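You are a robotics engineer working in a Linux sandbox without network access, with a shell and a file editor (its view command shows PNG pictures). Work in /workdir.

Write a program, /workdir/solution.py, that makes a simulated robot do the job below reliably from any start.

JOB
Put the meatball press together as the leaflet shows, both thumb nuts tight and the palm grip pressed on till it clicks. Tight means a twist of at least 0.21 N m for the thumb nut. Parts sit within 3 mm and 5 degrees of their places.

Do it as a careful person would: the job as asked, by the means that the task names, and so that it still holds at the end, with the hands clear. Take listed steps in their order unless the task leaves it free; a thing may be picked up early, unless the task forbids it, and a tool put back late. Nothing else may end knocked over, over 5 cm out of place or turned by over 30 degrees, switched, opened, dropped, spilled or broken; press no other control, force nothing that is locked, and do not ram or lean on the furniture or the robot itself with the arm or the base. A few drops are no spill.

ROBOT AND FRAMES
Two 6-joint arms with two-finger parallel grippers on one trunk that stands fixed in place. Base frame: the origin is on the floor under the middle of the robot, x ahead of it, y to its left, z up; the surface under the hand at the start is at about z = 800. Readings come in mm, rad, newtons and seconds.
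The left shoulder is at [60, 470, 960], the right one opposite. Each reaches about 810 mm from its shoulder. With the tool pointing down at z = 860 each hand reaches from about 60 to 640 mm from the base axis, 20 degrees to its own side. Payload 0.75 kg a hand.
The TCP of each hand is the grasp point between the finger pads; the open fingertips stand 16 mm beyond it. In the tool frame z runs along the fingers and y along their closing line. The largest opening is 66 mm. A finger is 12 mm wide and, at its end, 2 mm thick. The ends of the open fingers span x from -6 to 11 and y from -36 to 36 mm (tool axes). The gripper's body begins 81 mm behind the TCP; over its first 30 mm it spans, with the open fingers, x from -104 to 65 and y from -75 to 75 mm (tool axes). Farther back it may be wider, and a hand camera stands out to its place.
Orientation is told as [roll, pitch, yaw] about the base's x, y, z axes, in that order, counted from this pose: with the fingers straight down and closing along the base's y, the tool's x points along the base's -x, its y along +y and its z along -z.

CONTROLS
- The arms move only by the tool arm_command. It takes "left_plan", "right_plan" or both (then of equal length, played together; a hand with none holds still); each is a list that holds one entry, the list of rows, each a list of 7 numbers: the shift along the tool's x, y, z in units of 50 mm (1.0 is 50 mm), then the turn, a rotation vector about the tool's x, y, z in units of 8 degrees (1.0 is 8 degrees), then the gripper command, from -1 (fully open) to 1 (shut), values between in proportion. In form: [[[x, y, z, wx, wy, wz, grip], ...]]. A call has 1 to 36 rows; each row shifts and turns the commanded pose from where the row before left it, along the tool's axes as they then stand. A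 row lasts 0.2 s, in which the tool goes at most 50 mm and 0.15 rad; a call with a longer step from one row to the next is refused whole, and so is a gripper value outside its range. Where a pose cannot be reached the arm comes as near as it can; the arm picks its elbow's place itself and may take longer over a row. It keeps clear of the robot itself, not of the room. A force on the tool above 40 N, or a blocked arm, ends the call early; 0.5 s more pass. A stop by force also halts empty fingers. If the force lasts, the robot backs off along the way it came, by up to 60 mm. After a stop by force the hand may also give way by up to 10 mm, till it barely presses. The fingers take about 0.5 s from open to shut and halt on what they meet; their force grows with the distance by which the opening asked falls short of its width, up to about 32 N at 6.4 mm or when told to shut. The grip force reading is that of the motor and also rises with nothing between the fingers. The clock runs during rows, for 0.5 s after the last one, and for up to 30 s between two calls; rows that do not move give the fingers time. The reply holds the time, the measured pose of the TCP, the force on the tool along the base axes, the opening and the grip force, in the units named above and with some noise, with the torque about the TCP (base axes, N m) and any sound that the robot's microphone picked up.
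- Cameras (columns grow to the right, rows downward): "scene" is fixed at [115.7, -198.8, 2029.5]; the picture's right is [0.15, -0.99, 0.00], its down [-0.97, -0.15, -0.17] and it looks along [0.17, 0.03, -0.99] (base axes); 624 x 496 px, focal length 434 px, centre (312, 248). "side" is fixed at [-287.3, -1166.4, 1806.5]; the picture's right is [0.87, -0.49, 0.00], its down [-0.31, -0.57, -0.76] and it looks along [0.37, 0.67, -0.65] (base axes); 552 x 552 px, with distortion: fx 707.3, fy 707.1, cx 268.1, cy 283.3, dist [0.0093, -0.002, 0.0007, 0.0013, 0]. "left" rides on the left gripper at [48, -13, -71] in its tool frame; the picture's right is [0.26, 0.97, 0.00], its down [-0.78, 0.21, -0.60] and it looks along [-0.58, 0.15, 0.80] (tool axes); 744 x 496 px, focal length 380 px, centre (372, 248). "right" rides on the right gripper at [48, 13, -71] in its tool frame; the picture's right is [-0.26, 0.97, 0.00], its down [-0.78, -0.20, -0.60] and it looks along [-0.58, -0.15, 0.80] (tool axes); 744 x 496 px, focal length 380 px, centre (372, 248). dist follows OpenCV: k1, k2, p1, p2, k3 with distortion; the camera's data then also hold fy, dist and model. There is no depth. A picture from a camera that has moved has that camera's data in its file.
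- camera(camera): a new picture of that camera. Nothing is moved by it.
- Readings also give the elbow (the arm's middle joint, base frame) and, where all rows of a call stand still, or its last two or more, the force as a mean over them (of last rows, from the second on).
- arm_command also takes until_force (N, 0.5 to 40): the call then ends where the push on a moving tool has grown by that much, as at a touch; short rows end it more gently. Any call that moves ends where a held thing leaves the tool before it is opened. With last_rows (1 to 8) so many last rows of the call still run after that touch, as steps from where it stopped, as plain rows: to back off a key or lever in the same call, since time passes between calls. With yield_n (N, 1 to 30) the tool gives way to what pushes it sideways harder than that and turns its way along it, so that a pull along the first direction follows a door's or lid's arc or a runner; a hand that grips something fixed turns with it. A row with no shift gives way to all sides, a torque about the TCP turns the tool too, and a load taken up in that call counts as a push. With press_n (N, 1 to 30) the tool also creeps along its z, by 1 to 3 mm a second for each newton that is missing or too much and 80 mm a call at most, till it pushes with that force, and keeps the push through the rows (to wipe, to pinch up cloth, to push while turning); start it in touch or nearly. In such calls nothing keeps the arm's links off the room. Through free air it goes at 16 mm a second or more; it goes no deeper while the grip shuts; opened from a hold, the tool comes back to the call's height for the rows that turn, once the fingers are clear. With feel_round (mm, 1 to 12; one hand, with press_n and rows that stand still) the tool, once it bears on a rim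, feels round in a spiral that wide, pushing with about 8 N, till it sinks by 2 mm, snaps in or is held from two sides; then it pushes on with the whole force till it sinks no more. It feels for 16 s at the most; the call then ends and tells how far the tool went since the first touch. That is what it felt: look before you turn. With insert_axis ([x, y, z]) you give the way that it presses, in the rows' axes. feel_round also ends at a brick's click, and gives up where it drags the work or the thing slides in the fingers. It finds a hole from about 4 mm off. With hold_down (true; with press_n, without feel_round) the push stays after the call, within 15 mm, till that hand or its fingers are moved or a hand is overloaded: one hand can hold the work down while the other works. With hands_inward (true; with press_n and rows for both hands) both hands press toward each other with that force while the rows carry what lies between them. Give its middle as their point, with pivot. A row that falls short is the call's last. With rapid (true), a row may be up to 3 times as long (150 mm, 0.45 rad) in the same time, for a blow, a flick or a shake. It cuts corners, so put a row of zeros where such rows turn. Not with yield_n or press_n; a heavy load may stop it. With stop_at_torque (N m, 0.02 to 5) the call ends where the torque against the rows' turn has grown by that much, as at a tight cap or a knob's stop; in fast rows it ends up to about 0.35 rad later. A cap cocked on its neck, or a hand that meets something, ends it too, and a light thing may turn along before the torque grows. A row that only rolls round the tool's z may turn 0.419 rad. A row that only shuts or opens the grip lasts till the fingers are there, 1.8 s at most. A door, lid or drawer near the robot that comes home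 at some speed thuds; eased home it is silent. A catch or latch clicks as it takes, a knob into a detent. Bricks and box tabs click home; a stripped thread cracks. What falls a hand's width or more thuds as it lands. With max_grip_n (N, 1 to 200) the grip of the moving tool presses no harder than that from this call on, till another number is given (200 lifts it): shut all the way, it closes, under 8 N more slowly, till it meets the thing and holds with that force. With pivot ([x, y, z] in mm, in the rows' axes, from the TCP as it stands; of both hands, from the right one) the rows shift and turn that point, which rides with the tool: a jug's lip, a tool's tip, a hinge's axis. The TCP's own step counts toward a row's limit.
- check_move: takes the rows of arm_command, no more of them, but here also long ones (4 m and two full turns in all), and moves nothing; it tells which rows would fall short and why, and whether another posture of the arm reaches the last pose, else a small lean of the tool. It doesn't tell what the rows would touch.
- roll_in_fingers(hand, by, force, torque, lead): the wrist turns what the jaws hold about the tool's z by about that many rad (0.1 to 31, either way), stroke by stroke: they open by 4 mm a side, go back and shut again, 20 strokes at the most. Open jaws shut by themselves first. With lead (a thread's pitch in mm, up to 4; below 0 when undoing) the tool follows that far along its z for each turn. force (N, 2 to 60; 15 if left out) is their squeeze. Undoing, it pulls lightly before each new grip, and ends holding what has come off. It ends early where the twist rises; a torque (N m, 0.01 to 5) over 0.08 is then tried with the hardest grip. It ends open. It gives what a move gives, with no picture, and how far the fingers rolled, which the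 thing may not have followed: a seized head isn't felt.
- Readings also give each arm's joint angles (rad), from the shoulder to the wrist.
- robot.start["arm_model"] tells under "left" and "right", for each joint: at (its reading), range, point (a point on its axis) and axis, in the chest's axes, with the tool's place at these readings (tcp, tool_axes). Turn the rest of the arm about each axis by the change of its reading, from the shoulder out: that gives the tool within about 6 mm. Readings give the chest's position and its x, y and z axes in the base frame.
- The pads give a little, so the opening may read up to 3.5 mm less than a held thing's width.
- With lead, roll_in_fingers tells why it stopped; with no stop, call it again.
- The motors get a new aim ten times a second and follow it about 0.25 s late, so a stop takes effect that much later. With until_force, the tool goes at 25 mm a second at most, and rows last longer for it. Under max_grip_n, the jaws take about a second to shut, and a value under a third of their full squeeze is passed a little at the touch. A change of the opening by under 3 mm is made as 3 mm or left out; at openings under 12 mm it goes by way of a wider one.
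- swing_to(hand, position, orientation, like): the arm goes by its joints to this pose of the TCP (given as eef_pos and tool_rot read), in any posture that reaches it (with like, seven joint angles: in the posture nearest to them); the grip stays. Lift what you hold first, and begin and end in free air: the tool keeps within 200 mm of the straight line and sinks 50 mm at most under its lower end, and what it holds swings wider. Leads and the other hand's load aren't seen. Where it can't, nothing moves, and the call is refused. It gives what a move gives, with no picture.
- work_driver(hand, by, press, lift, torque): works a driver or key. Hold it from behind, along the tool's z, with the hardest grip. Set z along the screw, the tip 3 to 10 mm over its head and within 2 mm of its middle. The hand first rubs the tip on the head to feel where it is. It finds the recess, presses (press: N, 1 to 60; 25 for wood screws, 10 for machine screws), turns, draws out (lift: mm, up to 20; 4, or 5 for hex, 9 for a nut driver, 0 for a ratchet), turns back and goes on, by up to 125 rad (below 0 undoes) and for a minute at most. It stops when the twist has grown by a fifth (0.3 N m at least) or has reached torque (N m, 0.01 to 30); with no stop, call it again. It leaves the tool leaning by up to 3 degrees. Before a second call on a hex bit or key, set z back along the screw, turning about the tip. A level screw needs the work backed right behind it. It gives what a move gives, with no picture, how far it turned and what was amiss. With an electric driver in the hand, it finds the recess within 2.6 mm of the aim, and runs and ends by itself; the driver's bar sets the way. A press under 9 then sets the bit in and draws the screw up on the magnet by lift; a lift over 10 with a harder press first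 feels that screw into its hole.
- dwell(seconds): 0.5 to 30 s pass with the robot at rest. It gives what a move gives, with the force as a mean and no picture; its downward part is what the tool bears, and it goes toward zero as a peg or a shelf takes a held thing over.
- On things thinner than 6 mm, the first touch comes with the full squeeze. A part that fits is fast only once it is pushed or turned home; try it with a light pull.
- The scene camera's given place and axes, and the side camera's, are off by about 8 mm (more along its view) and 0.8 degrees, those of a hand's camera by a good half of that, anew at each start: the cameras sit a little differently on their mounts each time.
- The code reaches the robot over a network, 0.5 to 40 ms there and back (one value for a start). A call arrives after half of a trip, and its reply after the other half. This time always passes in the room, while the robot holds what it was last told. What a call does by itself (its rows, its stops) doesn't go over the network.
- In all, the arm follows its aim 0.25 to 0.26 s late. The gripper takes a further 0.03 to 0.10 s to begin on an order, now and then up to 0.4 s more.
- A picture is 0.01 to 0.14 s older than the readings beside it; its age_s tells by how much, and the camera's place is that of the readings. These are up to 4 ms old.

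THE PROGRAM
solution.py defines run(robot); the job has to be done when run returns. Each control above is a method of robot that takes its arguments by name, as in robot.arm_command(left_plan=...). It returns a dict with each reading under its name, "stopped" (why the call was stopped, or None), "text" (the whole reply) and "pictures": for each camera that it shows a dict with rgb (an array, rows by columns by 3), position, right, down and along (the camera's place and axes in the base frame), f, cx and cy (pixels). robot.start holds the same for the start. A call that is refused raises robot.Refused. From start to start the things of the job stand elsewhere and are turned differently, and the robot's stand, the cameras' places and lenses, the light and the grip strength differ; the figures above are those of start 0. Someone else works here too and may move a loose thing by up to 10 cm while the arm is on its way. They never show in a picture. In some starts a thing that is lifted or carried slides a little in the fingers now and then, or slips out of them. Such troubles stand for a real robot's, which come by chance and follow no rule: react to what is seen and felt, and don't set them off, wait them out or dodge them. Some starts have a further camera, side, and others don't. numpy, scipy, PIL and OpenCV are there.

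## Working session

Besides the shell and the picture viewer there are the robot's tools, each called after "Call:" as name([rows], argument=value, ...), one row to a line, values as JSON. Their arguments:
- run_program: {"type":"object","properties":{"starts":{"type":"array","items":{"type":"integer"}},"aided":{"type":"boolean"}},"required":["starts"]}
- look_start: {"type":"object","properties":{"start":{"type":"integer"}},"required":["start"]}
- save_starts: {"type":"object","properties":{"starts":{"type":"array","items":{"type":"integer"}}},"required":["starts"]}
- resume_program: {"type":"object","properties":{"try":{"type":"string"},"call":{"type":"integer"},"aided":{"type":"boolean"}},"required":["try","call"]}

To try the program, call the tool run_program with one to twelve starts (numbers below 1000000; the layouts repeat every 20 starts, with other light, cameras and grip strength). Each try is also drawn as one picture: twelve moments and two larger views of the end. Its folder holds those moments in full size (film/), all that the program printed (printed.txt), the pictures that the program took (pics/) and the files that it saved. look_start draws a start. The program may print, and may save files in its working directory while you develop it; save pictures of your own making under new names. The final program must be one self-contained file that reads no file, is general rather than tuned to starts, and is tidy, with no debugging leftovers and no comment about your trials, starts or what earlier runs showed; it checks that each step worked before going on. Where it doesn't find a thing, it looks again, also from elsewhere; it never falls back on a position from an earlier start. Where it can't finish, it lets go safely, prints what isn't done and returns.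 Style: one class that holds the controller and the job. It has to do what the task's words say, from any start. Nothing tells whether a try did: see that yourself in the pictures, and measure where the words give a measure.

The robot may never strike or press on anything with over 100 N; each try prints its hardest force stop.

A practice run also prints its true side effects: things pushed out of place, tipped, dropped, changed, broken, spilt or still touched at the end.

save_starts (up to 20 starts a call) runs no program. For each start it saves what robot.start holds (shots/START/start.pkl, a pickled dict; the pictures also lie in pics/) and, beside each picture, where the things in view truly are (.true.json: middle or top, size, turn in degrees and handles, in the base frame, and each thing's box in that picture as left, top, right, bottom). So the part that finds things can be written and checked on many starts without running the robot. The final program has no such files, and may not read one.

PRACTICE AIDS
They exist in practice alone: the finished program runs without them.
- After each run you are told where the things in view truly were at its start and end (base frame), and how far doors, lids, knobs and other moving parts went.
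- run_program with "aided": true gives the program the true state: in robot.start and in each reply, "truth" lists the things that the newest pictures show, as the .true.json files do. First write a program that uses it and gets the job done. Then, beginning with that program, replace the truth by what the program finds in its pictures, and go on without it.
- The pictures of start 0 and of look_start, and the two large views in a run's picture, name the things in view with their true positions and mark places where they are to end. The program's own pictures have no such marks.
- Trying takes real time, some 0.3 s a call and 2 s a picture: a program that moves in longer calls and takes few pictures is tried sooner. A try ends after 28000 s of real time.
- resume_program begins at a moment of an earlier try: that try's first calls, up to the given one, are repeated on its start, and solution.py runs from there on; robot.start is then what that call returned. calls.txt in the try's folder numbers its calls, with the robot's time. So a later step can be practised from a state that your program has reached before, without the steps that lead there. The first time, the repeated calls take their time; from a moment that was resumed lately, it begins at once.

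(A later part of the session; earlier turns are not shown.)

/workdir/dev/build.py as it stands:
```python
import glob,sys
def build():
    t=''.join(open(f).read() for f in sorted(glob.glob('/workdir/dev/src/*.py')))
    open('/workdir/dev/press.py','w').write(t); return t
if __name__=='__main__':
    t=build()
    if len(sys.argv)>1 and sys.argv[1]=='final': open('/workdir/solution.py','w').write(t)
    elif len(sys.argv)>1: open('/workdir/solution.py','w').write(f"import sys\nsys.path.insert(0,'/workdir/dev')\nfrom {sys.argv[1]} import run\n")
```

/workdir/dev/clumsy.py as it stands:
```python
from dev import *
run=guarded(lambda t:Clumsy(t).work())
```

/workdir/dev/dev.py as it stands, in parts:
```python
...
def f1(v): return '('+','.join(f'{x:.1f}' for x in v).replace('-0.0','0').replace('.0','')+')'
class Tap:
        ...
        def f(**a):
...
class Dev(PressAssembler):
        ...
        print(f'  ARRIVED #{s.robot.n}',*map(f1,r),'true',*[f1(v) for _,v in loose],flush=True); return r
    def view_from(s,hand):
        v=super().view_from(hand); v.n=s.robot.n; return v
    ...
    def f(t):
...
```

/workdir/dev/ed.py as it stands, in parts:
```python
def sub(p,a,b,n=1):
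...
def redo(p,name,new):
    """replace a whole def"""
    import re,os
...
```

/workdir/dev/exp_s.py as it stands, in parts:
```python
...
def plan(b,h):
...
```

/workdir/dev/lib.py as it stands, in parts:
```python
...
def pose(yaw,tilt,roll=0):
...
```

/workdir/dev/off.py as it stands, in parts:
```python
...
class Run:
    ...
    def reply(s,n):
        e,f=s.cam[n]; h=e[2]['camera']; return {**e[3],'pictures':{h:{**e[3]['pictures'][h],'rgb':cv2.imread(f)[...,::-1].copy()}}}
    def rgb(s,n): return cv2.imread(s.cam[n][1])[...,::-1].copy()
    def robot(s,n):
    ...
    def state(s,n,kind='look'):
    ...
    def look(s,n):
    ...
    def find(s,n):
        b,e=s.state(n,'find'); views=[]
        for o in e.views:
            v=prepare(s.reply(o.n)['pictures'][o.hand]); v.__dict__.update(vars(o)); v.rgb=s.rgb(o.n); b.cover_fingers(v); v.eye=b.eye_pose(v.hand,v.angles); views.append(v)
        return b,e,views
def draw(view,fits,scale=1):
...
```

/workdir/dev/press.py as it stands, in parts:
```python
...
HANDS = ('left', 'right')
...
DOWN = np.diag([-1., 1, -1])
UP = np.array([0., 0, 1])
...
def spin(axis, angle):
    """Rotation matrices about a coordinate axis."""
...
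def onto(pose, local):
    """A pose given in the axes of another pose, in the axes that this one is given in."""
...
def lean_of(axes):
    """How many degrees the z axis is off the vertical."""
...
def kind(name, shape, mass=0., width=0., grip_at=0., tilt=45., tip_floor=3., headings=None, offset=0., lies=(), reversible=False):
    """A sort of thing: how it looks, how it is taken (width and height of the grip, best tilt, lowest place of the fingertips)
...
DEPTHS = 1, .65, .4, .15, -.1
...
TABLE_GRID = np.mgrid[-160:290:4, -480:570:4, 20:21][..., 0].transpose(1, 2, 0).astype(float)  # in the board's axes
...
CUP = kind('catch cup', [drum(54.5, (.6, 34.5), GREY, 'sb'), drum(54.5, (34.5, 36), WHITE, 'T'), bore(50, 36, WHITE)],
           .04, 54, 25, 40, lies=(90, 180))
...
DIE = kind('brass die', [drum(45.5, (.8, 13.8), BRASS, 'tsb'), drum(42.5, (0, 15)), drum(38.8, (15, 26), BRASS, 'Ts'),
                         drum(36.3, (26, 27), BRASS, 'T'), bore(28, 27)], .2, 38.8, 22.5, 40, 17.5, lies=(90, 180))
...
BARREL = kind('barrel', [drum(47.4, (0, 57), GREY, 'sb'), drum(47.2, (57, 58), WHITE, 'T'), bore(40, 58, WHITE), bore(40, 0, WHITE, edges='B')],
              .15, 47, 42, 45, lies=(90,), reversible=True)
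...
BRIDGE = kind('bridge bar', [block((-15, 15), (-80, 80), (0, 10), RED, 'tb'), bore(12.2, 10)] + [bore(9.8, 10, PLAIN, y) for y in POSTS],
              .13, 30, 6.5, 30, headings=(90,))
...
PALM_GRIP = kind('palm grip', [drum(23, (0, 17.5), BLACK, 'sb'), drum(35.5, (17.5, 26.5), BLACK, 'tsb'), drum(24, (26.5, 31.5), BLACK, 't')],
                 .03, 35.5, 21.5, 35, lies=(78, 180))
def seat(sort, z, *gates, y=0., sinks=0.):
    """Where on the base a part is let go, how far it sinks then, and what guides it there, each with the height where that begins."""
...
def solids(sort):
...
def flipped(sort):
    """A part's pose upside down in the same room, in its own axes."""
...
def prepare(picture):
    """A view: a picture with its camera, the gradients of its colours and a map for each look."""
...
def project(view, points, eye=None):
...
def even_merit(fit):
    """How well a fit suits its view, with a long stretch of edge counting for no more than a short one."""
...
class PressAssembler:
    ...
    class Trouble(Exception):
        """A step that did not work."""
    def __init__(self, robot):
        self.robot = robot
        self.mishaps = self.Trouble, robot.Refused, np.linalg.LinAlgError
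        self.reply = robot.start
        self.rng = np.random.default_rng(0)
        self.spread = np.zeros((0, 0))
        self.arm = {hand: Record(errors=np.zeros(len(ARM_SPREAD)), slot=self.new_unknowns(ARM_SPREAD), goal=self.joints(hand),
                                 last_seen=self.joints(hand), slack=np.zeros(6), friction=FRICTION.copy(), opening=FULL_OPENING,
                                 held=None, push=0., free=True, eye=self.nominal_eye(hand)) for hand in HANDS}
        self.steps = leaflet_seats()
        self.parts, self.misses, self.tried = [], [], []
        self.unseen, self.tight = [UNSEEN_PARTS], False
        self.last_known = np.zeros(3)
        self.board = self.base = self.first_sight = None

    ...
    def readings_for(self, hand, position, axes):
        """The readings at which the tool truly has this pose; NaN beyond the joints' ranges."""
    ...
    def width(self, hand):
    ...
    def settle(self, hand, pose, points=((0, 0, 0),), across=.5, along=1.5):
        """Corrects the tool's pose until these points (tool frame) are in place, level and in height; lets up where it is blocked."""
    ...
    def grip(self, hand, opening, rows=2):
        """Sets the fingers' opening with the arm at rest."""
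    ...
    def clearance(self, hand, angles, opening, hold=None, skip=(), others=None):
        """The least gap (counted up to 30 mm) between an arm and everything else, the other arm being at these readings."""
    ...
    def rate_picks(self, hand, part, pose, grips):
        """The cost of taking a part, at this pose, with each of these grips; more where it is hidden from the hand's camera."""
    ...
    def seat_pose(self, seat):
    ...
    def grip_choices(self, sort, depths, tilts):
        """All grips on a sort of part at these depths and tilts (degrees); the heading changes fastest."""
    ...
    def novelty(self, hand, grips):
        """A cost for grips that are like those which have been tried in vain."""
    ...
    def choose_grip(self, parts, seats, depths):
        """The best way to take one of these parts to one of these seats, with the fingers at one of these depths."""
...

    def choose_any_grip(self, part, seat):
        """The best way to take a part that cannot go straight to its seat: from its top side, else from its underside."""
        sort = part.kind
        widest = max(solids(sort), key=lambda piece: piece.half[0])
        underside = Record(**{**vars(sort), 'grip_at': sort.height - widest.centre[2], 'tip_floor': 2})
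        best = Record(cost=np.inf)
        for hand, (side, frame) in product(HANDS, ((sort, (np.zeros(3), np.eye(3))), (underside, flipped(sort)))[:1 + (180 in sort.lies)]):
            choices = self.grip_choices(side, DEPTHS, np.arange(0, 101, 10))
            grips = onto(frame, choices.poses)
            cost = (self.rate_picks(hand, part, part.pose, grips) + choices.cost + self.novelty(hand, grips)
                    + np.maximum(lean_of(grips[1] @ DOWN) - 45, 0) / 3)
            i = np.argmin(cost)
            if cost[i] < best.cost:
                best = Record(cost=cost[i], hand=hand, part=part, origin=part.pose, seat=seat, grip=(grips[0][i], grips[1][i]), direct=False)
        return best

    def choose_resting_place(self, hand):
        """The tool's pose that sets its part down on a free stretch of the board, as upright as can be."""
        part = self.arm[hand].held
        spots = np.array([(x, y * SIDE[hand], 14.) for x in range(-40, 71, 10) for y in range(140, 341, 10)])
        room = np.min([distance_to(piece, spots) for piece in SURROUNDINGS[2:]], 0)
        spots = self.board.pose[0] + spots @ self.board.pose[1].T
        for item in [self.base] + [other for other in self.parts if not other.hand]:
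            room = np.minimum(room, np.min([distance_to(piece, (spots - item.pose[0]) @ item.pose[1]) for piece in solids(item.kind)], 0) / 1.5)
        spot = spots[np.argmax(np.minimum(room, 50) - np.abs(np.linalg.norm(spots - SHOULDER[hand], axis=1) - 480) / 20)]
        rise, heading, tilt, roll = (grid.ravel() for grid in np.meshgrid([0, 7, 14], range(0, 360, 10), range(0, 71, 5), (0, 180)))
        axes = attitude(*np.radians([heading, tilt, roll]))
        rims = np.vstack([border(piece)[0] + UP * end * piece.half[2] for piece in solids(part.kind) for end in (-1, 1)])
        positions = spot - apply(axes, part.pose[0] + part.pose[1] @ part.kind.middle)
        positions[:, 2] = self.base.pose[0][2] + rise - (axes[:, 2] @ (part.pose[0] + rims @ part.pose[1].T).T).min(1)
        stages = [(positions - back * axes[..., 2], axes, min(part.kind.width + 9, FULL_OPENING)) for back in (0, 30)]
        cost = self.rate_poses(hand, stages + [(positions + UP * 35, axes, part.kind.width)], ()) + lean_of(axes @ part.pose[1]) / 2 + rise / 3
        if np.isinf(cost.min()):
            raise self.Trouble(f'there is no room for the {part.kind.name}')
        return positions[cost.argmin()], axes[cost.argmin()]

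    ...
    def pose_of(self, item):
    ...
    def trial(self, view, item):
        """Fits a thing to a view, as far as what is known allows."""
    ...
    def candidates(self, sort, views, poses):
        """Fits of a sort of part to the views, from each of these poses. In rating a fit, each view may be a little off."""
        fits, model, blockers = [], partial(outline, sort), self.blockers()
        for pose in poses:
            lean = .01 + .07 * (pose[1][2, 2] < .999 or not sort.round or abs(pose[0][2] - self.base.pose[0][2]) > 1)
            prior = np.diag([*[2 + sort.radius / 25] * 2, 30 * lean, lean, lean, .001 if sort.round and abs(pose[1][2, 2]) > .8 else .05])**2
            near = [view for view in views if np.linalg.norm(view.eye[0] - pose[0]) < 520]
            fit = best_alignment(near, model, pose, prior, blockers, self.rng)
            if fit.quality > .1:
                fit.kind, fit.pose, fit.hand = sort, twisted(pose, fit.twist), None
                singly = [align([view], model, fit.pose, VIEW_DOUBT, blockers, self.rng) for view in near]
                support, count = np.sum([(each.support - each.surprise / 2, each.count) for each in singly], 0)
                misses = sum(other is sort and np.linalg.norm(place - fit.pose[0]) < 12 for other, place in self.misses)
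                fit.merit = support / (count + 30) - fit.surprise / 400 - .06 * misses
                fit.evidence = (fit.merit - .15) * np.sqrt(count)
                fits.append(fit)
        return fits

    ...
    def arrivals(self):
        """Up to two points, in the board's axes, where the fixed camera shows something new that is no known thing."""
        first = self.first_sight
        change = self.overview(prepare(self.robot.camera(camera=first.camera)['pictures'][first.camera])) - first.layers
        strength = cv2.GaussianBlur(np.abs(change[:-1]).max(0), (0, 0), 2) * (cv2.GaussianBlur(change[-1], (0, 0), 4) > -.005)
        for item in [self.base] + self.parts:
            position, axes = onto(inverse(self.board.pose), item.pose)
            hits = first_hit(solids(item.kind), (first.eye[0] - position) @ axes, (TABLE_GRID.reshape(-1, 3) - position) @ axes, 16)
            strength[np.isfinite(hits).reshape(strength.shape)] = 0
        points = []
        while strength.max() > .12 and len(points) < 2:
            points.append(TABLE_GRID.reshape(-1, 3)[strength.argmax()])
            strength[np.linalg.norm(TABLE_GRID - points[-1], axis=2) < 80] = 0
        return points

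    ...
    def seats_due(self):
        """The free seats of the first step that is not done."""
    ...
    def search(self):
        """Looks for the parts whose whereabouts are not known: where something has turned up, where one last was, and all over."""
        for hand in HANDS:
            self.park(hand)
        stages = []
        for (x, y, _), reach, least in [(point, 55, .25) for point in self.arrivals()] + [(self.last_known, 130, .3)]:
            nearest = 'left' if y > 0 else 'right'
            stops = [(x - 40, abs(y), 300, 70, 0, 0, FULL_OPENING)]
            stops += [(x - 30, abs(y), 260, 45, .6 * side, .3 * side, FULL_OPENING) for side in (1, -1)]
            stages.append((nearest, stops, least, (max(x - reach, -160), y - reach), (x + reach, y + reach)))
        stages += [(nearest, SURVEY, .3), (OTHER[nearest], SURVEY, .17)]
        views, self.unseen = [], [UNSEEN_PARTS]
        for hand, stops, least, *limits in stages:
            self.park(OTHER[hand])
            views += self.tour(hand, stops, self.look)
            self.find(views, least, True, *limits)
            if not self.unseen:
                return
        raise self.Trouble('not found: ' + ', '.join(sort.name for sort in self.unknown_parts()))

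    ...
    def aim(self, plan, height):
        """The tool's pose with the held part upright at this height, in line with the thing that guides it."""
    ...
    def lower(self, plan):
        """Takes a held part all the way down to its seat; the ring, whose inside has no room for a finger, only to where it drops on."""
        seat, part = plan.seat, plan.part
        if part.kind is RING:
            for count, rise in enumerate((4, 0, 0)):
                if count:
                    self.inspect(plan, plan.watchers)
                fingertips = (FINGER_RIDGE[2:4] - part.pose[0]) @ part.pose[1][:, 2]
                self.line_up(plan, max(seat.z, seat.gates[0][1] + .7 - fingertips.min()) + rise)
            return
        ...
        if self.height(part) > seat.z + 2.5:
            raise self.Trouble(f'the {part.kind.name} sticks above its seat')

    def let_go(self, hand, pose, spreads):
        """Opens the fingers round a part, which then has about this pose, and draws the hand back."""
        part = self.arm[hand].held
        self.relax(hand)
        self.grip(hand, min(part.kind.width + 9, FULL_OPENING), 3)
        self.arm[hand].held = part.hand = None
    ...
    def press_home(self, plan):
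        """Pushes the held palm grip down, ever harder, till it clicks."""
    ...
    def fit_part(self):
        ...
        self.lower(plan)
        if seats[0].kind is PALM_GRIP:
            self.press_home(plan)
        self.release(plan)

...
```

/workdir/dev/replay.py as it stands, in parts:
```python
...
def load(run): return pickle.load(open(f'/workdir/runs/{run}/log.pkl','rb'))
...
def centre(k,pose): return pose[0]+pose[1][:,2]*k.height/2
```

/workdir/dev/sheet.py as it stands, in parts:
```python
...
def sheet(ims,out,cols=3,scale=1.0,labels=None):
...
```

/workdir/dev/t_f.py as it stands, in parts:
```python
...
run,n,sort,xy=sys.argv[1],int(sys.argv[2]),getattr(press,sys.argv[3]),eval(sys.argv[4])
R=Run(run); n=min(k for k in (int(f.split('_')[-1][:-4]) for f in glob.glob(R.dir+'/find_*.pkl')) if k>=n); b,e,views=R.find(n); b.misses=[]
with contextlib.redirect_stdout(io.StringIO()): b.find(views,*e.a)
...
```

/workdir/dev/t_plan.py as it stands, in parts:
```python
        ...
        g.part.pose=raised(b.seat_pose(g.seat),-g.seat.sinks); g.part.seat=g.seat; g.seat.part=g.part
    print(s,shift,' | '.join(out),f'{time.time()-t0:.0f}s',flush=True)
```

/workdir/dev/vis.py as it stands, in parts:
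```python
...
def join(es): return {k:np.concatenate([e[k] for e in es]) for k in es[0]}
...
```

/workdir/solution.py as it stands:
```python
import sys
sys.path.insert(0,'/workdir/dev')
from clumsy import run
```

View /workdir/v/a.png

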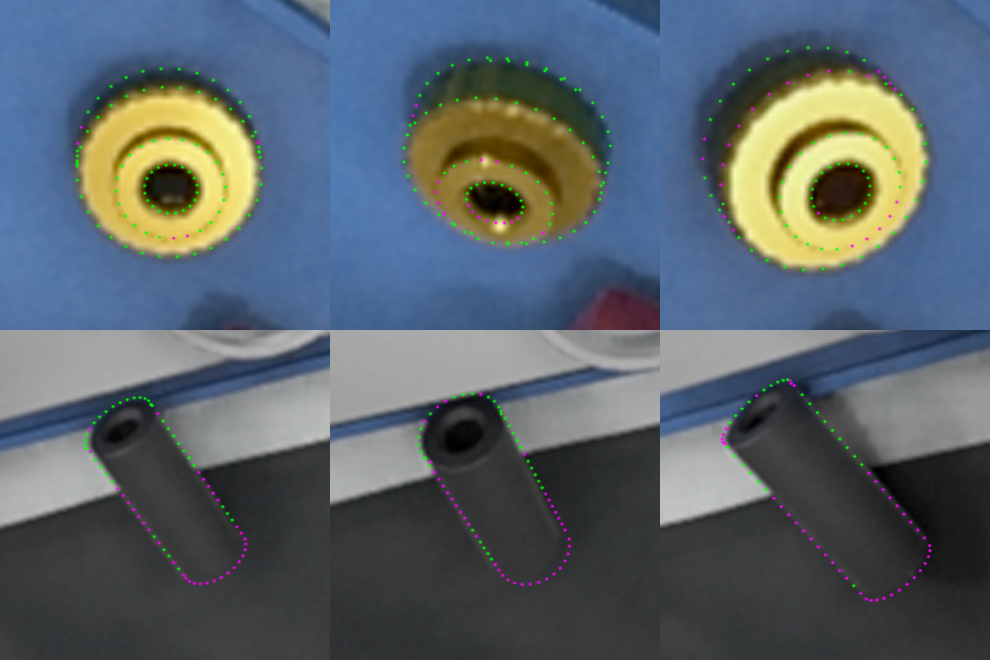

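```bash
cd /workdir/dev; export OPENBLAS_NUM_THREADS=1; python3 - <<'E'
from ed import *
sub('45','''        points = []
        while strength.max() > .12''','''        points, self.changes = [], strength.copy()
        while strength.max() > .12''')
sub('40','''                fit.merit = support / (count + 30) - fit.surprise / 400 - .06 * misses
''','''                middle = (fit.pose[0] + fit.pose[1] @ sort.middle - self.board.pose[0]) @ self.board.pose[1]
                change = self.changes[np.linalg.norm((TABLE_GRID - middle)[..., :2], axis=2) < 10].max(initial=0)
                fit.merit = support / (count + 30) - fit.surprise / 400 - .06 * misses + min(.7 * change, .14)
''')
sub('10','''        self.last_known = np.zeros(3)
''','''        self.last_known, self.changes = np.zeros(3), np.zeros(TABLE_GRID.shape[:2])
''')
sub('45','(point, 55, .25)','(point, 55, .3)')
P='/workdir/dev/off.py'
sub(P,"b,e=s.state(n,'find'); views=[]","""b,e=s.state(n,'find'); views=[]
        if not hasattr(b,'changes'):
            b.changes=np.zeros(TABLE_GRID.shape[:2]); A=[k for k in s.cam if k<n and os.path.exists(f'{s.dir}/arrivals_{k}.pkl')]
            if A: c,_=s.state(max(A),'arrivals'); c.arrivals(); b.changes=c.changes""")
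E
python3 build.py; python3 t_f.py 033_start24 118 SHORT_SPACER '(127,166)' 3 | head -4; python3 t_f.py 033_start20 693 BRIDGE '(-45,196)' 1.3 | head -3
```

```text
  ARRIVED #116 (120,164,20) true
126 (0.25, True, (np.float64(65.0), np.float64(109.0)), (np.float64(175.0), np.float64(219.0)))
(126.3,166.8,8.4) merit 0.37 ev 3 count 173 q 0.31 s 10 tilt 100
(137.7,204.9,-3.5) merit 0.35 ev 3 count 173 q 0.32 s 4 tilt 92
  ARRIVED #682 (152,176,20) (-44,172,20) true
701 (0.25, True, (np.float64(-99.0), np.float64(117.0)), (np.float64(11.0), np.float64(227.0)))
(-45.2,196.1,9.7) merit 0.88 ev 16 count 504 q 0.73 s 0 tilt 16
```

View /workdir/v/a.png

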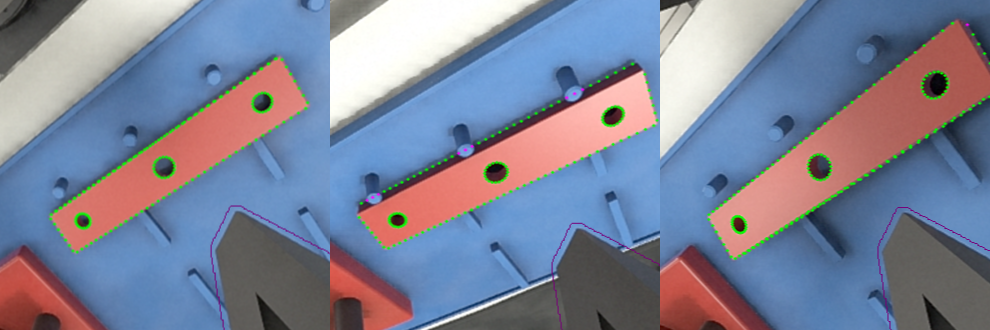

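```bash
cd /workdir/dev; export OPENBLAS_NUM_THREADS=1; cat > t_arr.py <<'E'
from off import *
ims=[];lab=[]
for spec in sys.argv[1:]:
    run,n=spec.split(':'); R=Run(run); n=int(n); n=min((k for k in R.cam if os.path.exists(f'{R.dir}/arrivals_{k}.pkl')),key=lambda k:abs(k-n)); b,_=R.state(n,'arrivals'); b.arrivals()
    rgb=cv2.remap(R.rgb(n),project(prepare(R.reply(n)['pictures']['scene']),TABLE_GRID,b.first_sight.eye).astype(np.float32),None,1)
    m=cv2.applyColorMap(np.clip(b.changes/.3*255,0,255).astype(np.uint8),cv2.COLORMAP_JET)[...,::-1]
    ims.append(cv2.resize(np.hstack([rgb,m]),None,fx=2,fy=2)); lab.append(n)
sheet(ims,'/workdir/v/a.png',1,1,lab)
E
python3 t_arr.py 033_start24:117 033_start21:663 033_start33:366 033_start29:730
```

```text
  ARRIVED #116 (120,164,20) true
  ARRIVED #662 (-32,208,20) (0,-104,20) true
  ARRIVED #365 (-68,-192,20) (8,-104,20) true
  ARRIVED #729 (16,256,20) (20,152,20) true
```

View /workdir/v/a.png

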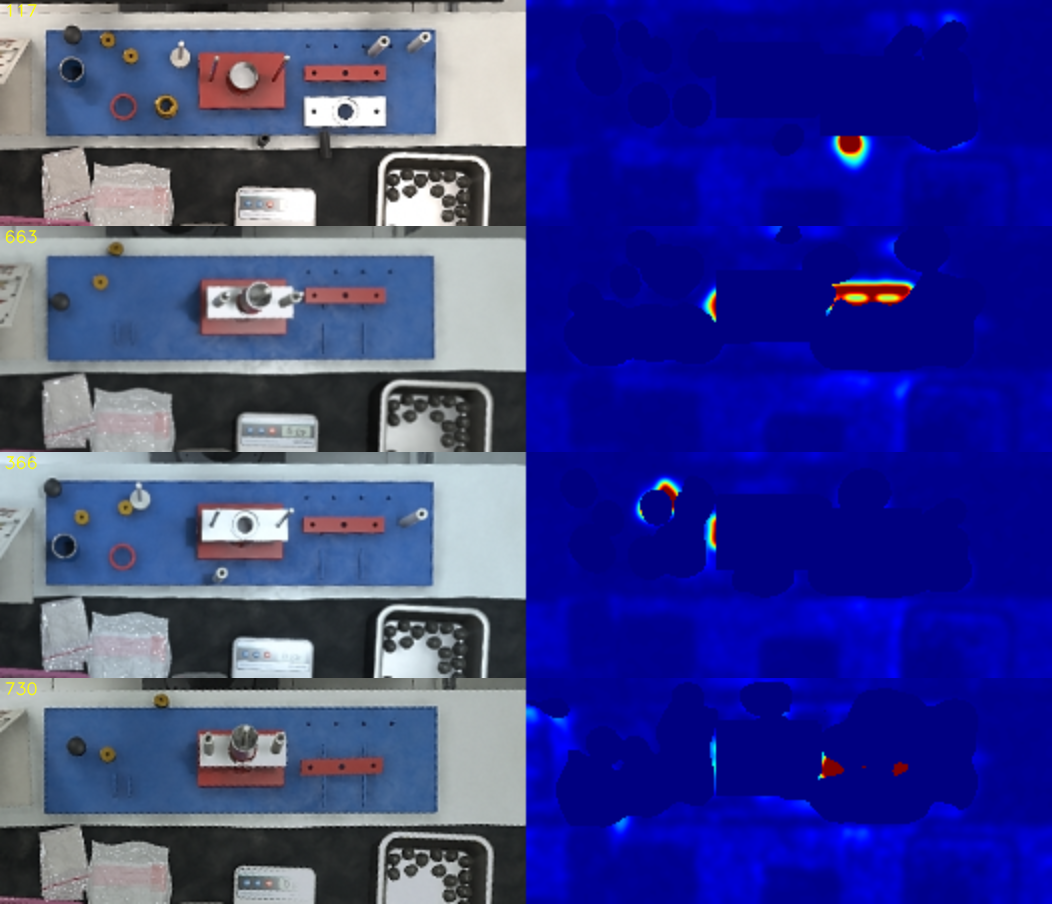

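```bash
cd /workdir/dev; export OPENBLAS_NUM_THREADS=1; python3 - <<'E'
from ed import *
sub('40','axis=2) < 10].max(initial=0)','axis=2) < 7].max(initial=0)')
sub('40','min(.7 * change, .14)','np.clip(.7 * change - .05, 0, .14)')
redo('30','choose_any_grip','''
    def choose_any_grip(self, part, seat):
        """The best way to take a part that cannot go straight to its seat: also by its underside, a bar also off its middle."""
        sort = part.kind
        widest = max(solids(sort), key=lambda piece: piece.half[0])
        sides = [(sort, (np.array([0., y, 0]), np.eye(3))) for y in ((0, 20, -20, 35, -35) if sort is BRIDGE else (0,))]
        if 180 in sort.lies:
            sides.append((Record(**{**vars(sort), 'grip_at': sort.height - widest.centre[2], 'tip_floor': 2}), flipped(sort)))
        best = Record(cost=np.inf)
        for hand, (side, frame) in product(HANDS, sides):
            choices = self.grip_choices(side, DEPTHS, np.arange(0, 101, 10))
            grips = onto(frame, choices.poses)
            cost = (self.rate_picks(hand, part, part.pose, grips) + choices.cost + self.novelty(hand, grips)
                    + np.maximum(lean_of(grips[1] @ DOWN) - 45, 0) / 3 + abs(frame[0][1]) / 5)
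            i = np.argmin(cost)
            if cost[i] < best.cost:
                best = Record(cost=cost[i], hand=hand, part=part, origin=part.pose, seat=seat, grip=(grips[0][i], grips[1][i]), direct=False)
        return best
''')
sub('30','''        if np.isinf(cost.min()):
            raise self.Trouble(f'there is no room''','''        cost += 2 * np.maximum(2 - self.clearance(hand, self.readings_for(hand, positions + UP * 8, axes), self.width(hand), part, others=()), 0)
        if np.isinf(cost.min()):
            raise self.Trouble(f'there is no room''')
E
python3 build.py; cat > t_any.py <<'E'
from off import *
import io,contextlib
for spec in sys.argv[1:]:
    run,n=spec.split(':'); R=Run(run); n=min(k for k in (int(f.split('_')[-1][:-4]) for f in glob.glob(R.dir+'/find_*.pkl')) if k>=int(n))
    with contextlib.redirect_stdout(io.StringIO()): b,e,views=R.find(n); b.find(views,*e.a)
    p=b.parts[-1]; seats=b.seats_due(); t0=time.time(); a=b.choose_grip([p],seats,DEPTHS); c=b.choose_any_grip(p,seats[0])
    print(spec,p.kind.name,f1((p.pose[0]-b.base.pose[0])@b.base.pose[1]),f'direct {a.cost:.1f} any {c.cost:.1f}',*([c.hand,f1(c.grip[0]),f1(c.grip[1][:,2])] if c.cost<1e9 else []),f'{time.time()-t0:.0f}s')
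E
python3 t_any.py 033_start20:693 033_start24:118; grep -A12 "FOUND bridge bar 0.52" ../runs/033_start21/trace.txt | cut -c1-120; echo; grep -B14 -A1 "ring is not down" ../runs/033_start29/trace.txt | cut -c1-120
```

```text
033_start20:693 bridge bar (-43.8,196.1,4.9) direct inf any 14.8 left (0,15.6,18.5) (0,0.3,-0.9) 1s
033_start24:118 short spacer (101.5,160.7,13.1) direct 6.5 any 21.2 left (-6.5,0,40.2) (1,0,0.2) 6s
  FOUND bridge bar 0.52 at(-18,218.2,12.2) e(1,13.2,-0.8) t1/0
  missing [] real 2033
== bridge bar left (-90,40,0) y0 cost 7.3 #705 t1196 real 2034
  #708 l B70/61/s1 65/84/s4 at(-18.7,206.3,12.6) e(0.3,1.3,-0.4) t0/0
  #713 l B88/46/s1 53/58/s1 at(-18.9,206.3,12.5) e(0.1,1.3,-0.5) t0/0
  #721 l B70/20/s1
      held 52/49/s0 at(-18.4,206.1,56.4) e(-0.4,1.1,0.4) t0/0
  #725 r B28/14/s1
  #727 l B-
      held 69/65/s3 at(-5,-5.4,244.4) e(0,0.6,0.4) t0/0
  #730 r B26/13/s0
  #732 l B-
      held 68/64/s1 at(0.9,-1.1,226) e(-0.1,-0.1,0) t0/0

  SLID #394 seal ring by 4 turn 1
      held 59/23/s1 at(-2,0.6,143) e(0,0.6,0) t1/1
  #405 r B50/96/s0
  #407 l B40/19/s2
      held 62/24/s2 at(0.4,1.1,114.2) e(0.4,0.1,0.2) t0/1
  #412 r B50/96/s0
  #414 l B38/18/s2
      held 62/24/s0 at(0.5,1.7,114.3) e(0.5,-0.3,0.3) t0/1
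  #418 r B51/95/s0
  #420 l B40/18/s1
      held 62/24/s1 at(1,1.3,108.7) e(0,0.3,-0.3) t1/1
  #427 release at 107.2 F(-6,9.3,-1) w3.8
  #432 r B51/104/s0 65/28/s4 at(1.2,0.7,98) e(0.2,-0.3,1) t0/0
  #434 l B60/56/s3 67/32/s2 at(0.7,1,97.2) e(-0.3,0,0.2) t5/0
Trouble: the seal ring is not down on its seat
Trouble: there is no way to grip the seal ring
```

```bash
cd /workdir/dev; export OPENBLAS_NUM_THREADS=1; python3 - <<'E'
from ed import *
redo('45','sits','''
    def sits(self, pose, seat):
        """Whether a part at this pose is down on a seat."""
        miss = pose[0] - self.seat_pose(seat)[0] + UP * seat.sinks
        return np.hypot(*miss[:2]) < 3.5 and miss[2] < 2.5 and lean_of(pose[1]) < (8 if seat.kind is RING else 4.5)
''')
E
cat > t_moved.py <<'E'
import glob,pickle,numpy as np,sys,re
for spec in sys.argv[1:]:
  for d in sorted(glob.glob(f'/workdir/runs/{spec}*')):
    log=pickle.load(open(d+'/log.pkl','rb')); T=[(e[0],e[3]['truth'],e[3]) for e in log if e[3].get('truth')]
    tr=open(d+'/trace.txt').read(); takes=[(int(m[2]),m[1]) for m in re.finditer(r'== (.*?) (?:left|right) .*#(\d+) t',tr)]
    for name in ('catch cup','cradle plate','brass die','seal ring','press barrel','press plunger','bridge bar','palm grip','press base'):
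        first=min([n for n,k in takes if k in name],default=1e9); prev=None
        for n,t,r in T:
            c=[np.array(x['centre']) for x in t if x['name']==name]
            if not c or n>first+5: continue
            if prev is not None and np.linalg.norm(c[0]-prev[1])>12:
                print(d.split('/')[-1],name,f'moved {np.linalg.norm(c[0]-prev[1]):.0f} between #{prev[0]} and #{n}; first take #{first}; during',[k for m,k in takes if m<=prev[0]][-1:]+[k for m,k in takes if prev[0]<m<n]); break
            prev=(n,c[0])
E
python3 t_moved.py 030 031 032 033; grep -h '!' ../runs/03[23]*/trace.txt | grep -oE '(catch cup|spacer|plate|die|ring|barrel|plunger|bar|nut|grip):[0-9]+/[0-9]+' | awk -F'[:/]' '$2<14{c[$1]++} END{for(k in c) printf "%s %d; ",k,c[k]}'
```

```text
031_start15 catch cup moved 31 between #47 and #48; first take #47; during ['catch cup']
032_start18 press barrel moved 63 between #382 and #383; first take #381; during ['barrel']
033_start21 press barrel moved 60 between #438 and #439; first take #437; during ['barrel']
033_start26 brass die moved 49 between #381 and #382; first take #380; during ['brass die']
033_start29 press barrel moved 53 between #446 and #447; first take #446; during ['barrel']
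033_start33 press plunger moved 52 between #361 and #362; first take #1000000000.0; during ['brass die']
barrel 3; spacer 2; nut 46; die 2; plunger 67; grip 1; 
```

```bash
cd /workdir/dev; export OPENBLAS_NUM_THREADS=1; cat > t_end.py <<'E'
import glob,pickle,numpy as np,sys
from press import spin
S={'catch cup':0,'cradle plate':0,'brass die':0,'seal ring':0,'press barrel':0,'press plunger':0,'bridge bar':0,'palm grip':0,'short spacer':62,'long spacer':62,'thumb nut':62}
for spec in sys.argv[1:]:
  for d in sorted(glob.glob(f'/workdir/runs/{spec}*')):
    if 'put together' not in open(d+'/trace.txt').read(): continue
    log=pickle.load(open(d+'/log.pkl','rb')); T=[e[3]['truth'] for e in log if e[3].get('truth')]; out={}
    for t in T:
        b=[x for x in t if x['name']=='press base']
        for k,y in S.items() if b else ():
            c=[(np.subtract(x['centre'],b[0]['centre'])@spin(2,np.radians(b[0]['yaw']+90)),x['tilt']) for x in t if x['name']==k]
            if c: out[k]=max([(r[0],abs(r[1])-y if y else r[1],tl) for r,tl in c],key=lambda v:np.hypot(*v[:2]))
    print(d.split('/')[-1][:11].ljust(11),*[f'{k.split()[-1][:4]}({v[0]:.0f},{v[1]:.0f})'.replace('-0','0')+(f't{v[2]}' if v[2]%180>1 else '')+('*' if np.hypot(*v[:2])>2.4 else '') for k,v in ((k,out[k]) for k in S)])
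E
python3 t_end.py 030 032 033; python3 - <<'E'
import pickle
log=pickle.load(open('/workdir/runs/032_start2/log.pkl','rb')); t=[e[3]['truth'] for e in log if e[3].get('truth')][-1]
for x in t[:30]:
    if x['name'] in ('press barrel','press base','thumb nut'): print(x)
E
```

```text
032_start11 cup(-1,-1) plat(-1,0) die(0,1) ring(0,1) barr(0,1) plun(1,0) bar(0,-1) grip(1,0) spac(0,1) spac(-1,0) nut(0,0)
032_start17 cup(-1,-1) plat(-1,-1) die(-1,0) ring(0,0) barr(0,0) plun(0,0) bar(0,-1) grip(0,0) spac(-1,0) spac(-1,0) nut(-1,0)
032_start18 cup(-2,0) plat(-1,0) die(0,0) ring(0,0) barr(-1,1) plun(0,0) bar(0,-1) grip(0,0) spac(-1,0) spac(-1,1) nut(-1,0)
032_start19 cup(-1,0) plat(0,-1) die(1,0) ring(1,-1) barr(1,0) plun(2,0) bar(0,-1) grip(2,0) spac(-1,0) spac(-1,1) nut(0,0)
032_start2  cup(-1,-1) plat(1,1) die(1,2) ring(1,2) barr(1,2) plun(1,1) bar(0,0) grip(1,1) spac(1,1) spac(0,1) nut(1,0)
032_start7  cup(-1,0) plat(0,0) die(0,1) ring(0,1) barr(1,1) plun(1,2) bar(1,1) grip(1,2) spac(0,0) spac(0,1) nut(0,0)
033_start21 cup(0,0) plat(0,-1) die(0,-1) ring(0,-1) barr(-1,-1) plun(0,0) bar(-1,-1) grip(0,0) spac(0,1) spac(1,1) nut(0,0)
033_start26 cup(-1,0) plat(0,1) die(-1,2) ring(0,2) barr(-1,1) plun(-1,0) bar(-1,-1) grip(-1,0) spac(0,1) spac(0,0) nut(0,-1)
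033_start29 cup(-1,-2) plat(1,1) die(1,1) ring(2,2)* barr(1,3)* plun(0,0)t2 bar(-1,-1) grip(0,-2)t2 spac(0,1) spac(0,-1) nut(0,0)
{'name': 'press barrel', 'centre': [448.0, -36.0, 938.0], 'size': [47.0, 46.0, 58.0], 'yaw': -171.0, 'tilt': 0, 'foot_top_z': [909.0, 967.0]}
{'name': 'thumb nut', 'centre': [449.0, -100.0, 985.0], 'size': [30.0, 29.0, 15.0], 'yaw': 69.0, 'tilt': 0, 'foot_top_z': [978.0, 993.0]}
{'name': 'thumb nut', 'centre': [446.0, 24.0, 985.0], 'size': [30.0, 29.0, 15.0], 'yaw': 95.0, 'tilt': 0, 'foot_top_z': [978.0, 993.0]}
```

```bash
cd /workdir/dev; export OPENBLAS_NUM_THREADS=1; cat > t_hist.py <<'E'
import glob,pickle,numpy as np,sys,re
from press import spin
for spec in sys.argv[1:]:
  for d in sorted(glob.glob(f'/workdir/runs/{spec}*')):
    log=pickle.load(open(d+'/log.pkl','rb')); tr=open(d+'/trace.txt').read(); print(d.split('/')[-1])
    marks=[(int(m[2]),m[1]) for m in re.finditer(r'== (.*?) (?:left|right|y).*#(\d+) ',tr)]; rel=[int(m[1]) for m in re.finditer(r'#(\d+) release',tr)]
    for k,z in (('cradle plate',888),('brass die',902),('press barrel',938)):
        s=[];last=None
        for e in log:
            t=e[3].get('truth') or []; b=[x for x in t if x['name']=='press base']; c=[x for x in t if x['name']==k and abs(x['centre'][2]-z)<2.5]
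            if b and c:
                v=np.rint(np.subtract(c[0]['centre'],b[0]['centre'])@spin(2,np.radians(b[0]['yaw']+90)))[:2]+0
                if last is None or (v!=last).any(): s.append(f"{[m for n,m in marks if n<e[0]][-1][:5]}#{e[0]}({v[0]:.0f},{v[1]:.0f})"); last=v
        print('  ',k,*s[:11])
E
python3 t_hist.py 033_start29 032_start2 033_start26 032_start19; grep -A22 '== barrel' ../runs/033_start29/trace.txt | tail -14 | cut -c1-110
```

```text
033_start29
   cradle plate cradl#280(0,0) brass#325(1,1) palm #967(0,1) palm #971(1,1)
   brass die brass#325(1,1) brass#330(0,1) seal #422(0,2) seal #423(0,1) barre#488(0,0) palm #967(-1,0) palm #970(0,0) palm #973(1,2) palm #974(1,1)
   press barrel barre#487(1,0) barre#517(0,1) barre#522(0,0) plung#573(-1,0) plung#577(0,0) long #651(-1,0) long #652(0,0) palm #966(-1,0) palm #968(-2,0) palm #969(-1,-1) palm #970(-1,0)
032_start2
   cradle plate cradl#331(0,-1) brass#373(0,0) brass#378(0,1) barre#518(1,1) barre#523(0,1) tight#1273(1,1)
   brass die brass#373(0,0) brass#378(1,1) brass#379(0,1) seal #415(1,1) thumb#905(1,2) tight#1178(0,2) tight#1219(1,2) tight#1225(0,2) tight#1259(1,2) tight#1420(1,1) palm #1468(1,2)
   press barrel barre#517(2,2) barre#523(1,2) tight#1344(2,2) tight#1348(1,2) tight#1358(2,2) palm #1464(1,1) palm #1468(1,2)
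033_start26
   cradle plate cradl#373(-1,1) palm #965(0,1)
   brass die brass#427(-1,2) brass#432(-2,2) seal #520(-1,2) palm #965(0,2) palm #966(-1,2)
   press barrel barre#557(-1,3) barre#562(-1,2) barre#563(-1,3) plung#602(-2,3) long #711(-1,3) long #712(-2,3) bridg#785(-1,3) bridg#787(-2,3) bridg#789(-1,3) bridg#792(-2,3) thumb#833(-1,3)
032_start19
   cradle plate cradl#280(1,-1) seal #410(0,-1) seal #411(1,-1) tight#1136(0,-1)
   brass die brass#334(1,0) seal #410(0,0) seal #411(1,0) tight#1136(0,0) palm #1281(1,0)
   press barrel barre#460(1,0) barre#466(0,0) plung#512(1,0) plung#513(1,1) plung#514(0,1) long #561(1,1) long #562(0,1) long #620(1,1) long #621(0,1) bridg#687(0,0) tight#810(1,0)
  #485 r B48/35/s0
      held 53/23/s3 at(0.4,2.9,142.4) e(0.4,-0.1,0.4) t0/1
  #496 l B42/53/s2 brass die:11/4/s0!
  #498 r B41/30/s1
      held 52/23/s6 at(-0.1,0.6,139.8) e(-0.1,0.6,-0.2) t1/1
  #509 l B42/53/s1 brass die:14/4/s0!
  #511 r B45/32/s0
      held 51/22/s5 at(0.4,1.3,140.4) e(0.4,0.3,0.4) t0/0
  #517 wiggle 0 to 99: 102.2 F(-0.3,0.2,2.2) w45.4
  #519 l B44/50/s1
  #521 r B43/32/s2
      held 51/22/s2 at(0.5,1,130.5) e(0.5,0,0.5) t0/0
  #521 release at 101.5 F(-0.3,-0.7,0.9) w45.4
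  #526 l B40/62/s1 44/55/s5 at(0.7,-0.8,128.8) e(0.7,-0.8,-0.2) t1/0
```

```bash
cd /workdir/dev; export OPENBLAS_NUM_THREADS=1; python3 - <<'E'
from ed import *
sub('50','''            raise self.Trouble(f'the {part.kind.name} sticks above its seat')
''','''            raise self.Trouble(f'the {part.kind.name} sticks above its seat')

    def centre(self, plan):
        """Moves a part within its seat's play onto the axis of the base, so that the plays of the stack do not add up."""
        plan.guide = self.base
        self.settle(plan.hand, self.aim(plan, plan.seat.z + 1.5), [plan.part.pose[0]], .8, 1.5)
''')
sub('70','''        if seats[0].kind is PALM_GRIP:
            self.press_home(plan)
''','''        if any(seats[0].kind is sort for sort in (CUP, DIE, BARREL)):
            self.centre(plan)
        if seats[0].kind is PALM_GRIP:
            self.press_home(plan)
''')
P='/workdir/dev/dev.py'
sub(P,"    def view_from(s,hand):","""    def centre(s,plan):
        loc=lambda:f1((s.pose_of(plan.part)[0]-s.base.pose[0])@s.base.pose[1]); a=loc(); n=s.robot.n; super().centre(plan); s.state(plan.hand,f'centre {a}->{loc()} in {s.robot.n-n}')
    def view_from(s,hand):""")
E
python3 build.py dev; (python3 t_det2.py 1 032_start2 032_start11 > /tmp/d1.txt 2>&1 &); python3 t_det2.py 1 032_start18; cat /tmp/d1.txt
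```

```text
start18 211s cacu 49 x22|shsp 66 61 x33|crpl 61[0.5] x33|brdi 47[0.4] x25|seri 58 x0|baba 40 x15|plpl 69 x23|losp 48 45 x19|brba 72 x40|thnu 41[0.7] 42[0.7] x16|pagr 72 x22
start2 208s cacu 45 x19|shsp 73 70 x42|crpl 65[0.6] x41|brdi 48[0.4] x27|seri 67 x0|baba 42 x18|plpl 75 x26|losp 55 49 x23|brba 69 x37|thnu 38[0.6] 46[0.6] x19|pagr 75 x26
```

```bash
cd /workdir/dev; export OPENBLAS_NUM_THREADS=1; cat > t_flip.py <<'E'
from off import *
import io,contextlib,re,collections
out=collections.defaultdict(list)
for d in sorted(glob.glob('/workdir/runs/03[23]*')):
    R=Run(d.split('/')[-1])
    for m in re.finditer(r'== (catch cup|cradle plate|brass die|thumb nut|palm grip) .*\n  #(\d+) ',open(d+'/trace.txt').read()):
        n=int(m[2]); b,e=R.state(n); part=e.wanted[0]
        with contextlib.redirect_stdout(io.StringIO()): v=b.look(e.hand)
        pose=part.pose; r=[]
        for p in (pose,onto(pose,flipped(part.kind))):
            part.pose=p; r.append(even_merit(b.trial(v,part)))
        out[m[1]].append(f'{r[0]*100:.0f}/{r[1]*100:.0f}')
for k,v in out.items(): print(k,*v)
E
python3 t_flip.py
```

```text
catch cup 43/17 46/18 45/25 51/18 53/18 42/16 44/23 46/21 38/35 45/17 49/20 48/28 49/19 50/19
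cradle plate 59/12 64/13 59/12 54/13 59/12 61/12 66/18 61/12 61/15 69/11 61/12 61/14
brass die 53/11 56/9 48/9 48/14 55/14 52/11 52/13 50/10 55/10 52/12 2/0 54/16 54/9 58/14 17/5
thumb nut 43/16 45/15 46/16 39/18 43/17 47/16 45/17 41/16 42/15 45/17 44/14 41/20 44/17 43/15 45/16 42/15 41/12 46/17 45/18 43/15 25/14 40/13 44/14
palm grip 55/18 70/9 70/14 55/19 58/12 61/19 64/20 51/9 66/21 59/16
```

```bash
cd /workdir/dev; cat /tmp/d1.txt | tail -1; python3 build.py final; python3 - <<'E'
import ast,re,collections
t=open('/workdir/solution.py').read(); tree=ast.parse(t)
names=collections.Counter(re.findall(r'[A-Za-z_]\w*',t))
defs=[n.name for n in ast.walk(tree) if isinstance(n,(ast.FunctionDef,ast.ClassDef))]+[x.id for n in tree.body if isinstance(n,ast.Assign) for tg in n.targets for x in ast.walk(tg) if isinstance(x,ast.Name)]
print('unused',[d for d in defs if names[d]<2])
for f in ast.walk(tree):
    if isinstance(f,ast.FunctionDef):
        st={x.id for x in ast.walk(f) if isinstance(x,ast.Name) and isinstance(x.ctx,ast.Store)}|{a.arg for a in f.args.args}; ld={x.id for x in ast.walk(f) if isinstance(x,ast.Name) and isinstance(x.ctx,ast.Load)}
        if st-ld-{'_','self'}: print(f.name,st-ld)
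        if not ast.get_docstring(f): print('nodoc',f.name,end='; ')
attrs=collections.Counter(x.attr for x in ast.walk(tree) if isinstance(x,ast.Attribute) and isinstance(x.ctx,ast.Load))
print('\nset only',{x.attr for x in ast.walk(tree) if isinstance(x,ast.Attribute) and isinstance(x.ctx,ast.Store)}-set(attrs), {k.arg for x in ast.walk(tree) if isinstance(x,ast.Call) and getattr(x.func,'id','')=='Record' for k in x.keywords if k.arg}-set(attrs))
L=t.split('\n'); print(len(L),len(t),sum(len(l)>120 for l in L),sum(len(l)>140 for l in L),max(map(len,L)))
print([i for i in range(len(L)-2) if L[i].strip() and not L[i+1].strip() and L[i+2].startswith(('def ','class ','# ---'))])
E
which black ruff autopep8 yapf pyflakes
```

```text
start2 208s cacu 45 x19|shsp 73 70 x42|crpl 65[0.6] x41|brdi 48[0.4] x27|seri 67 x0|baba 42 x18|plpl 75 x26|losp 55 49 x23|brba 69 x37|thnu 38[0.6] 46[0.6] x19|pagr 75 x26
unused ['run', '__init__']
nodoc wrap; nodoc inverse; nodoc raised; nodoc bearing_of; nodoc solids; nodoc project; nodoc chosen; finger_outline {'pose'}
nodoc run; nodoc __init__; nodoc rest; nodoc width; nodoc seat_pose; nodoc guide; nodoc pose_of; nodoc holds; nodoc confirm_hold; nodoc height; nodoc rated; nodoc keeps; nodoc merit; 
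set only set() set()
1884 109939 140 22 171
[10, 43, 45, 1879]which: no black in (/usr/local/sbin:/usr/local/bin:/usr/sbin:/usr/bin:/sbin:/bin)
which: no ruff in (/usr/local/sbin:/usr/local/bin:/usr/sbin:/usr/bin:/sbin:/bin)
which: no autopep8 in (/usr/local/sbin:/usr/local/bin:/usr/sbin:/usr/bin:/sbin:/bin)
which: no yapf in (/usr/local/sbin:/usr/local/bin:/usr/sbin:/usr/bin:/sbin:/bin)
which: no pyflakes in (/usr/local/sbin:/usr/local/bin:/usr/sbin:/usr/bin:/sbin:/bin)
```

```bash
cd /workdir/dev; cp -r src src_034; cat > wrap.py <<'E'
"""wraps long lines of src/*.py at bracket level; prints those it cannot"""
import glob,io,tokenize,ast,textwrap,re
W=120
def breaks(text):
    """for each line: candidate (col, depth, rank, align)"""
    out={}; stack=[]; prev=None
    for t in tokenize.generate_tokens(io.StringIO(text).readline):
        if t.type in (tokenize.NL,tokenize.NEWLINE,tokenize.COMMENT,tokenize.INDENT,tokenize.DEDENT): continue
        if stack and prev and prev.end[0]==t.start[0] and t.start[1]>prev.end[1] and not any(s[2] for s in stack):
            rank=(0 if t.string in ('for',) else 1 if prev.string==',' else 1.2 if t.string in ('if','else','and','or') else 1.5 if t.string in ('+','-') and prev.type!=tokenize.OP or t.string in ('+','-') and prev.string in ')]' else 3 if t.string in ('*','/','@') else None)
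            if rank is not None and not (prev.string==',' and stack[-1][3]): out.setdefault(t.start[0],[]).append((t.start[1],len(stack),rank,stack[-1][1]))
        if t.type==getattr(tokenize,'FSTRING_START',-1): stack.append(['f',0,True,False])
        elif t.type==getattr(tokenize,'FSTRING_END',-1): stack.pop()
        elif t.type==tokenize.OP and t.string in '([{': stack.append([t.string,t.start[1]+1,False,False])
        elif t.type==tokenize.OP and t.string in ')]}': stack.pop()
        elif stack and t.string=='for': stack[-1][3]=True
        prev=t
    return out
for f in sorted(glob.glob('src/*.py')):
    text=open(f).read(); head='class X:\n' if text.lstrip('\n').startswith('    ') else ''; text=head+text; before=ast.dump(ast.parse(text)); skip=set()
    while True:
        L=text.split('\n'); B=breaks(text); todo=[i for i,l in enumerate(L) if len(l)>W and l not in skip]
        if not todo: break
        i=todo[0]; l=L[i]
        c=[(d*2+r+(0 if al+len(l)-col<=W else 3)-col/60+max(al-60,0)/15,col,al) for col,d,r,al in B.get(i+1,[]) if col<=W+1 and col>al+8 and al<85]
        if not c or '  #' in l: skip.add(l); continue
        _,col,al=min(c); L[i:i+1]=[l[:col].rstrip(),' '*al+l[col:]]; text='\n'.join(L)
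    assert ast.dump(ast.parse(text))==before,f
    open(f,'w').write(text[len(head):])
    for l in text.split('\n'):
        if len(l)>W: print(f[4:6],l.strip())
E
python3 wrap.py
```

```text
00 OFFSET, FLEX, PLAY, STAND, LEAN, MOUNT = slice(0, 6), slice(6, 12), slice(12, 18), slice(18, 21), slice(21, 24), slice(24, 30)
07 """A box between these limits. Its edges that count: t top, b bottom; in capitals also within the thing's outline."""
07 """Points round a piece at mid height, the normals of its side there, their spacing and the quarter that they are in."""
07 columns = spacing, groups + 4 * (face + 1) + 12 * number, face, piece.look, letter.isupper(), piece.form == 'bore', piece.half[0]
07 """A sort of thing: how it looks, how it is taken (width and height of the grip, best tilt, lowest place of the fingertips)
07 BOARD_REGION = np.array([420, 0, TABLE_Z]), (220, 220)  # the middle of the table in front of the robot, and how far round it
07 """Where on the base a part is let go, how far it sinks then, and what guides it there, each with the height where that begins."""
07 """The height, at each mm round the board's middle, of what a part may rest on: the ground and these (pose, pieces) pairs."""
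07 """How a part that is turned like this comes to rest with its middle over each of these places, in the board's axes."""
08 """Across each edge point, every half pixel up to reach: how well an edge of the picture there suits, and its exact offset."""
08 """The further twist that fits the edges best, each stretch of them allowed a small bias; its covariance; each point's support."""
08 """Fits a model (a function that gives its edges for a view and a pose) to views, from a pose that is known up to prior."""
08 """For poses that lie close together: the summed contrast of the right look across a thing's edges, and how many of them show."""
20 """The poses to command, from the present one on, so that the joints go through path despite sag, friction and pushing down."""
20 """Plays one row for each set of joint angles. Unless touching, a stop is trouble and the next move counts from the readings."""
20 arm.goal, arm.slack, arm.opening, arm.push = path[last - 1], slack[last], openings[last - 1], pushes[last - 1]
20 """Rows along a way through joint space, given by its corners, with about this speed (mm) and rate (rad) a row."""
20 """Corrects the tool's pose until these points (tool frame) are in place, level and in height; lets up where it is blocked."""
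30 """The least gap (counted up to 30 mm) between an arm and everything else, the other arm being at these readings."""
30 """Ways through joint space, by their corners: straight ones, ones that lift the arm, and ones along arcs of the tool."""
30 """A short way that keeps clear of everything: low and over the board with a part in the hand, high while a part is astray."""
30 """Tool poses in a part's axes that put the pads on it. A depth below 1 takes it nearer the fingertips, and at last higher up."""
30 """The cost of taking a part, at this pose, with each of these grips; more where it is hidden from the hand's camera."""
30 """The best way to take a part that cannot go straight to its seat: also by its underside, a bar also off its middle."""
35 """Readings at which a hand's camera has a free view of target, from about that far and that steeply (degrees)."""
40 """Looks whether a held part has slid in the fingers, and takes its new pose if one suits the views clearly better."""
40 """The resting poses with this lean (degrees), within a stretch of the board, at which the views suit a part best."""
40 """Fits of a sort of part to the views, from each of these poses. In rating a fit, each view may be a little off."""
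40 fit.merit = support / (count + 30) - fit.surprise / 400 - .06 * misses + np.clip(.7 * change - .05, 0, .14)
40 """Adds those of the unknown parts that the views show within a stretch of the board: standing, or also as after a fall."""
40 for sort in self.unknown_parts()) and not self.overlaps(fit.kind, fit.pose, added):
45 """The looks, and last the density of edges, that the fixed camera's view shows at each point of the table round the board."""
45 """Looks for the parts whose whereabouts are not known: where something has turned up, where one last was, and all over."""
50 """Carries a part to above its seat, unless it is there, and takes the other hand's camera to where it sees that from the side."""
50 """Takes a held part all the way down to its seat; the ring, whose inside has no room for a finger, only to where it drops on."""
50 """Moves a part within its seat's play onto the axis of the base, so that the plays of the stack do not add up."""
50 """Lifts a held part clear and lays it on a free stretch of the board; one that may topple there has to be found anew."""
60 """Turns the hand round a nut from one heading to another, and tells the twist (N m) that then works against tightening."""
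60 wanted = heading - .08 if rise > .1 or strokes.snug else strokes.headings[strokes.headings < heading - .01][0]
70 """Fits a loose part to one of the seats that are due; one that lies too awkwardly for that is first laid down anew."""
```

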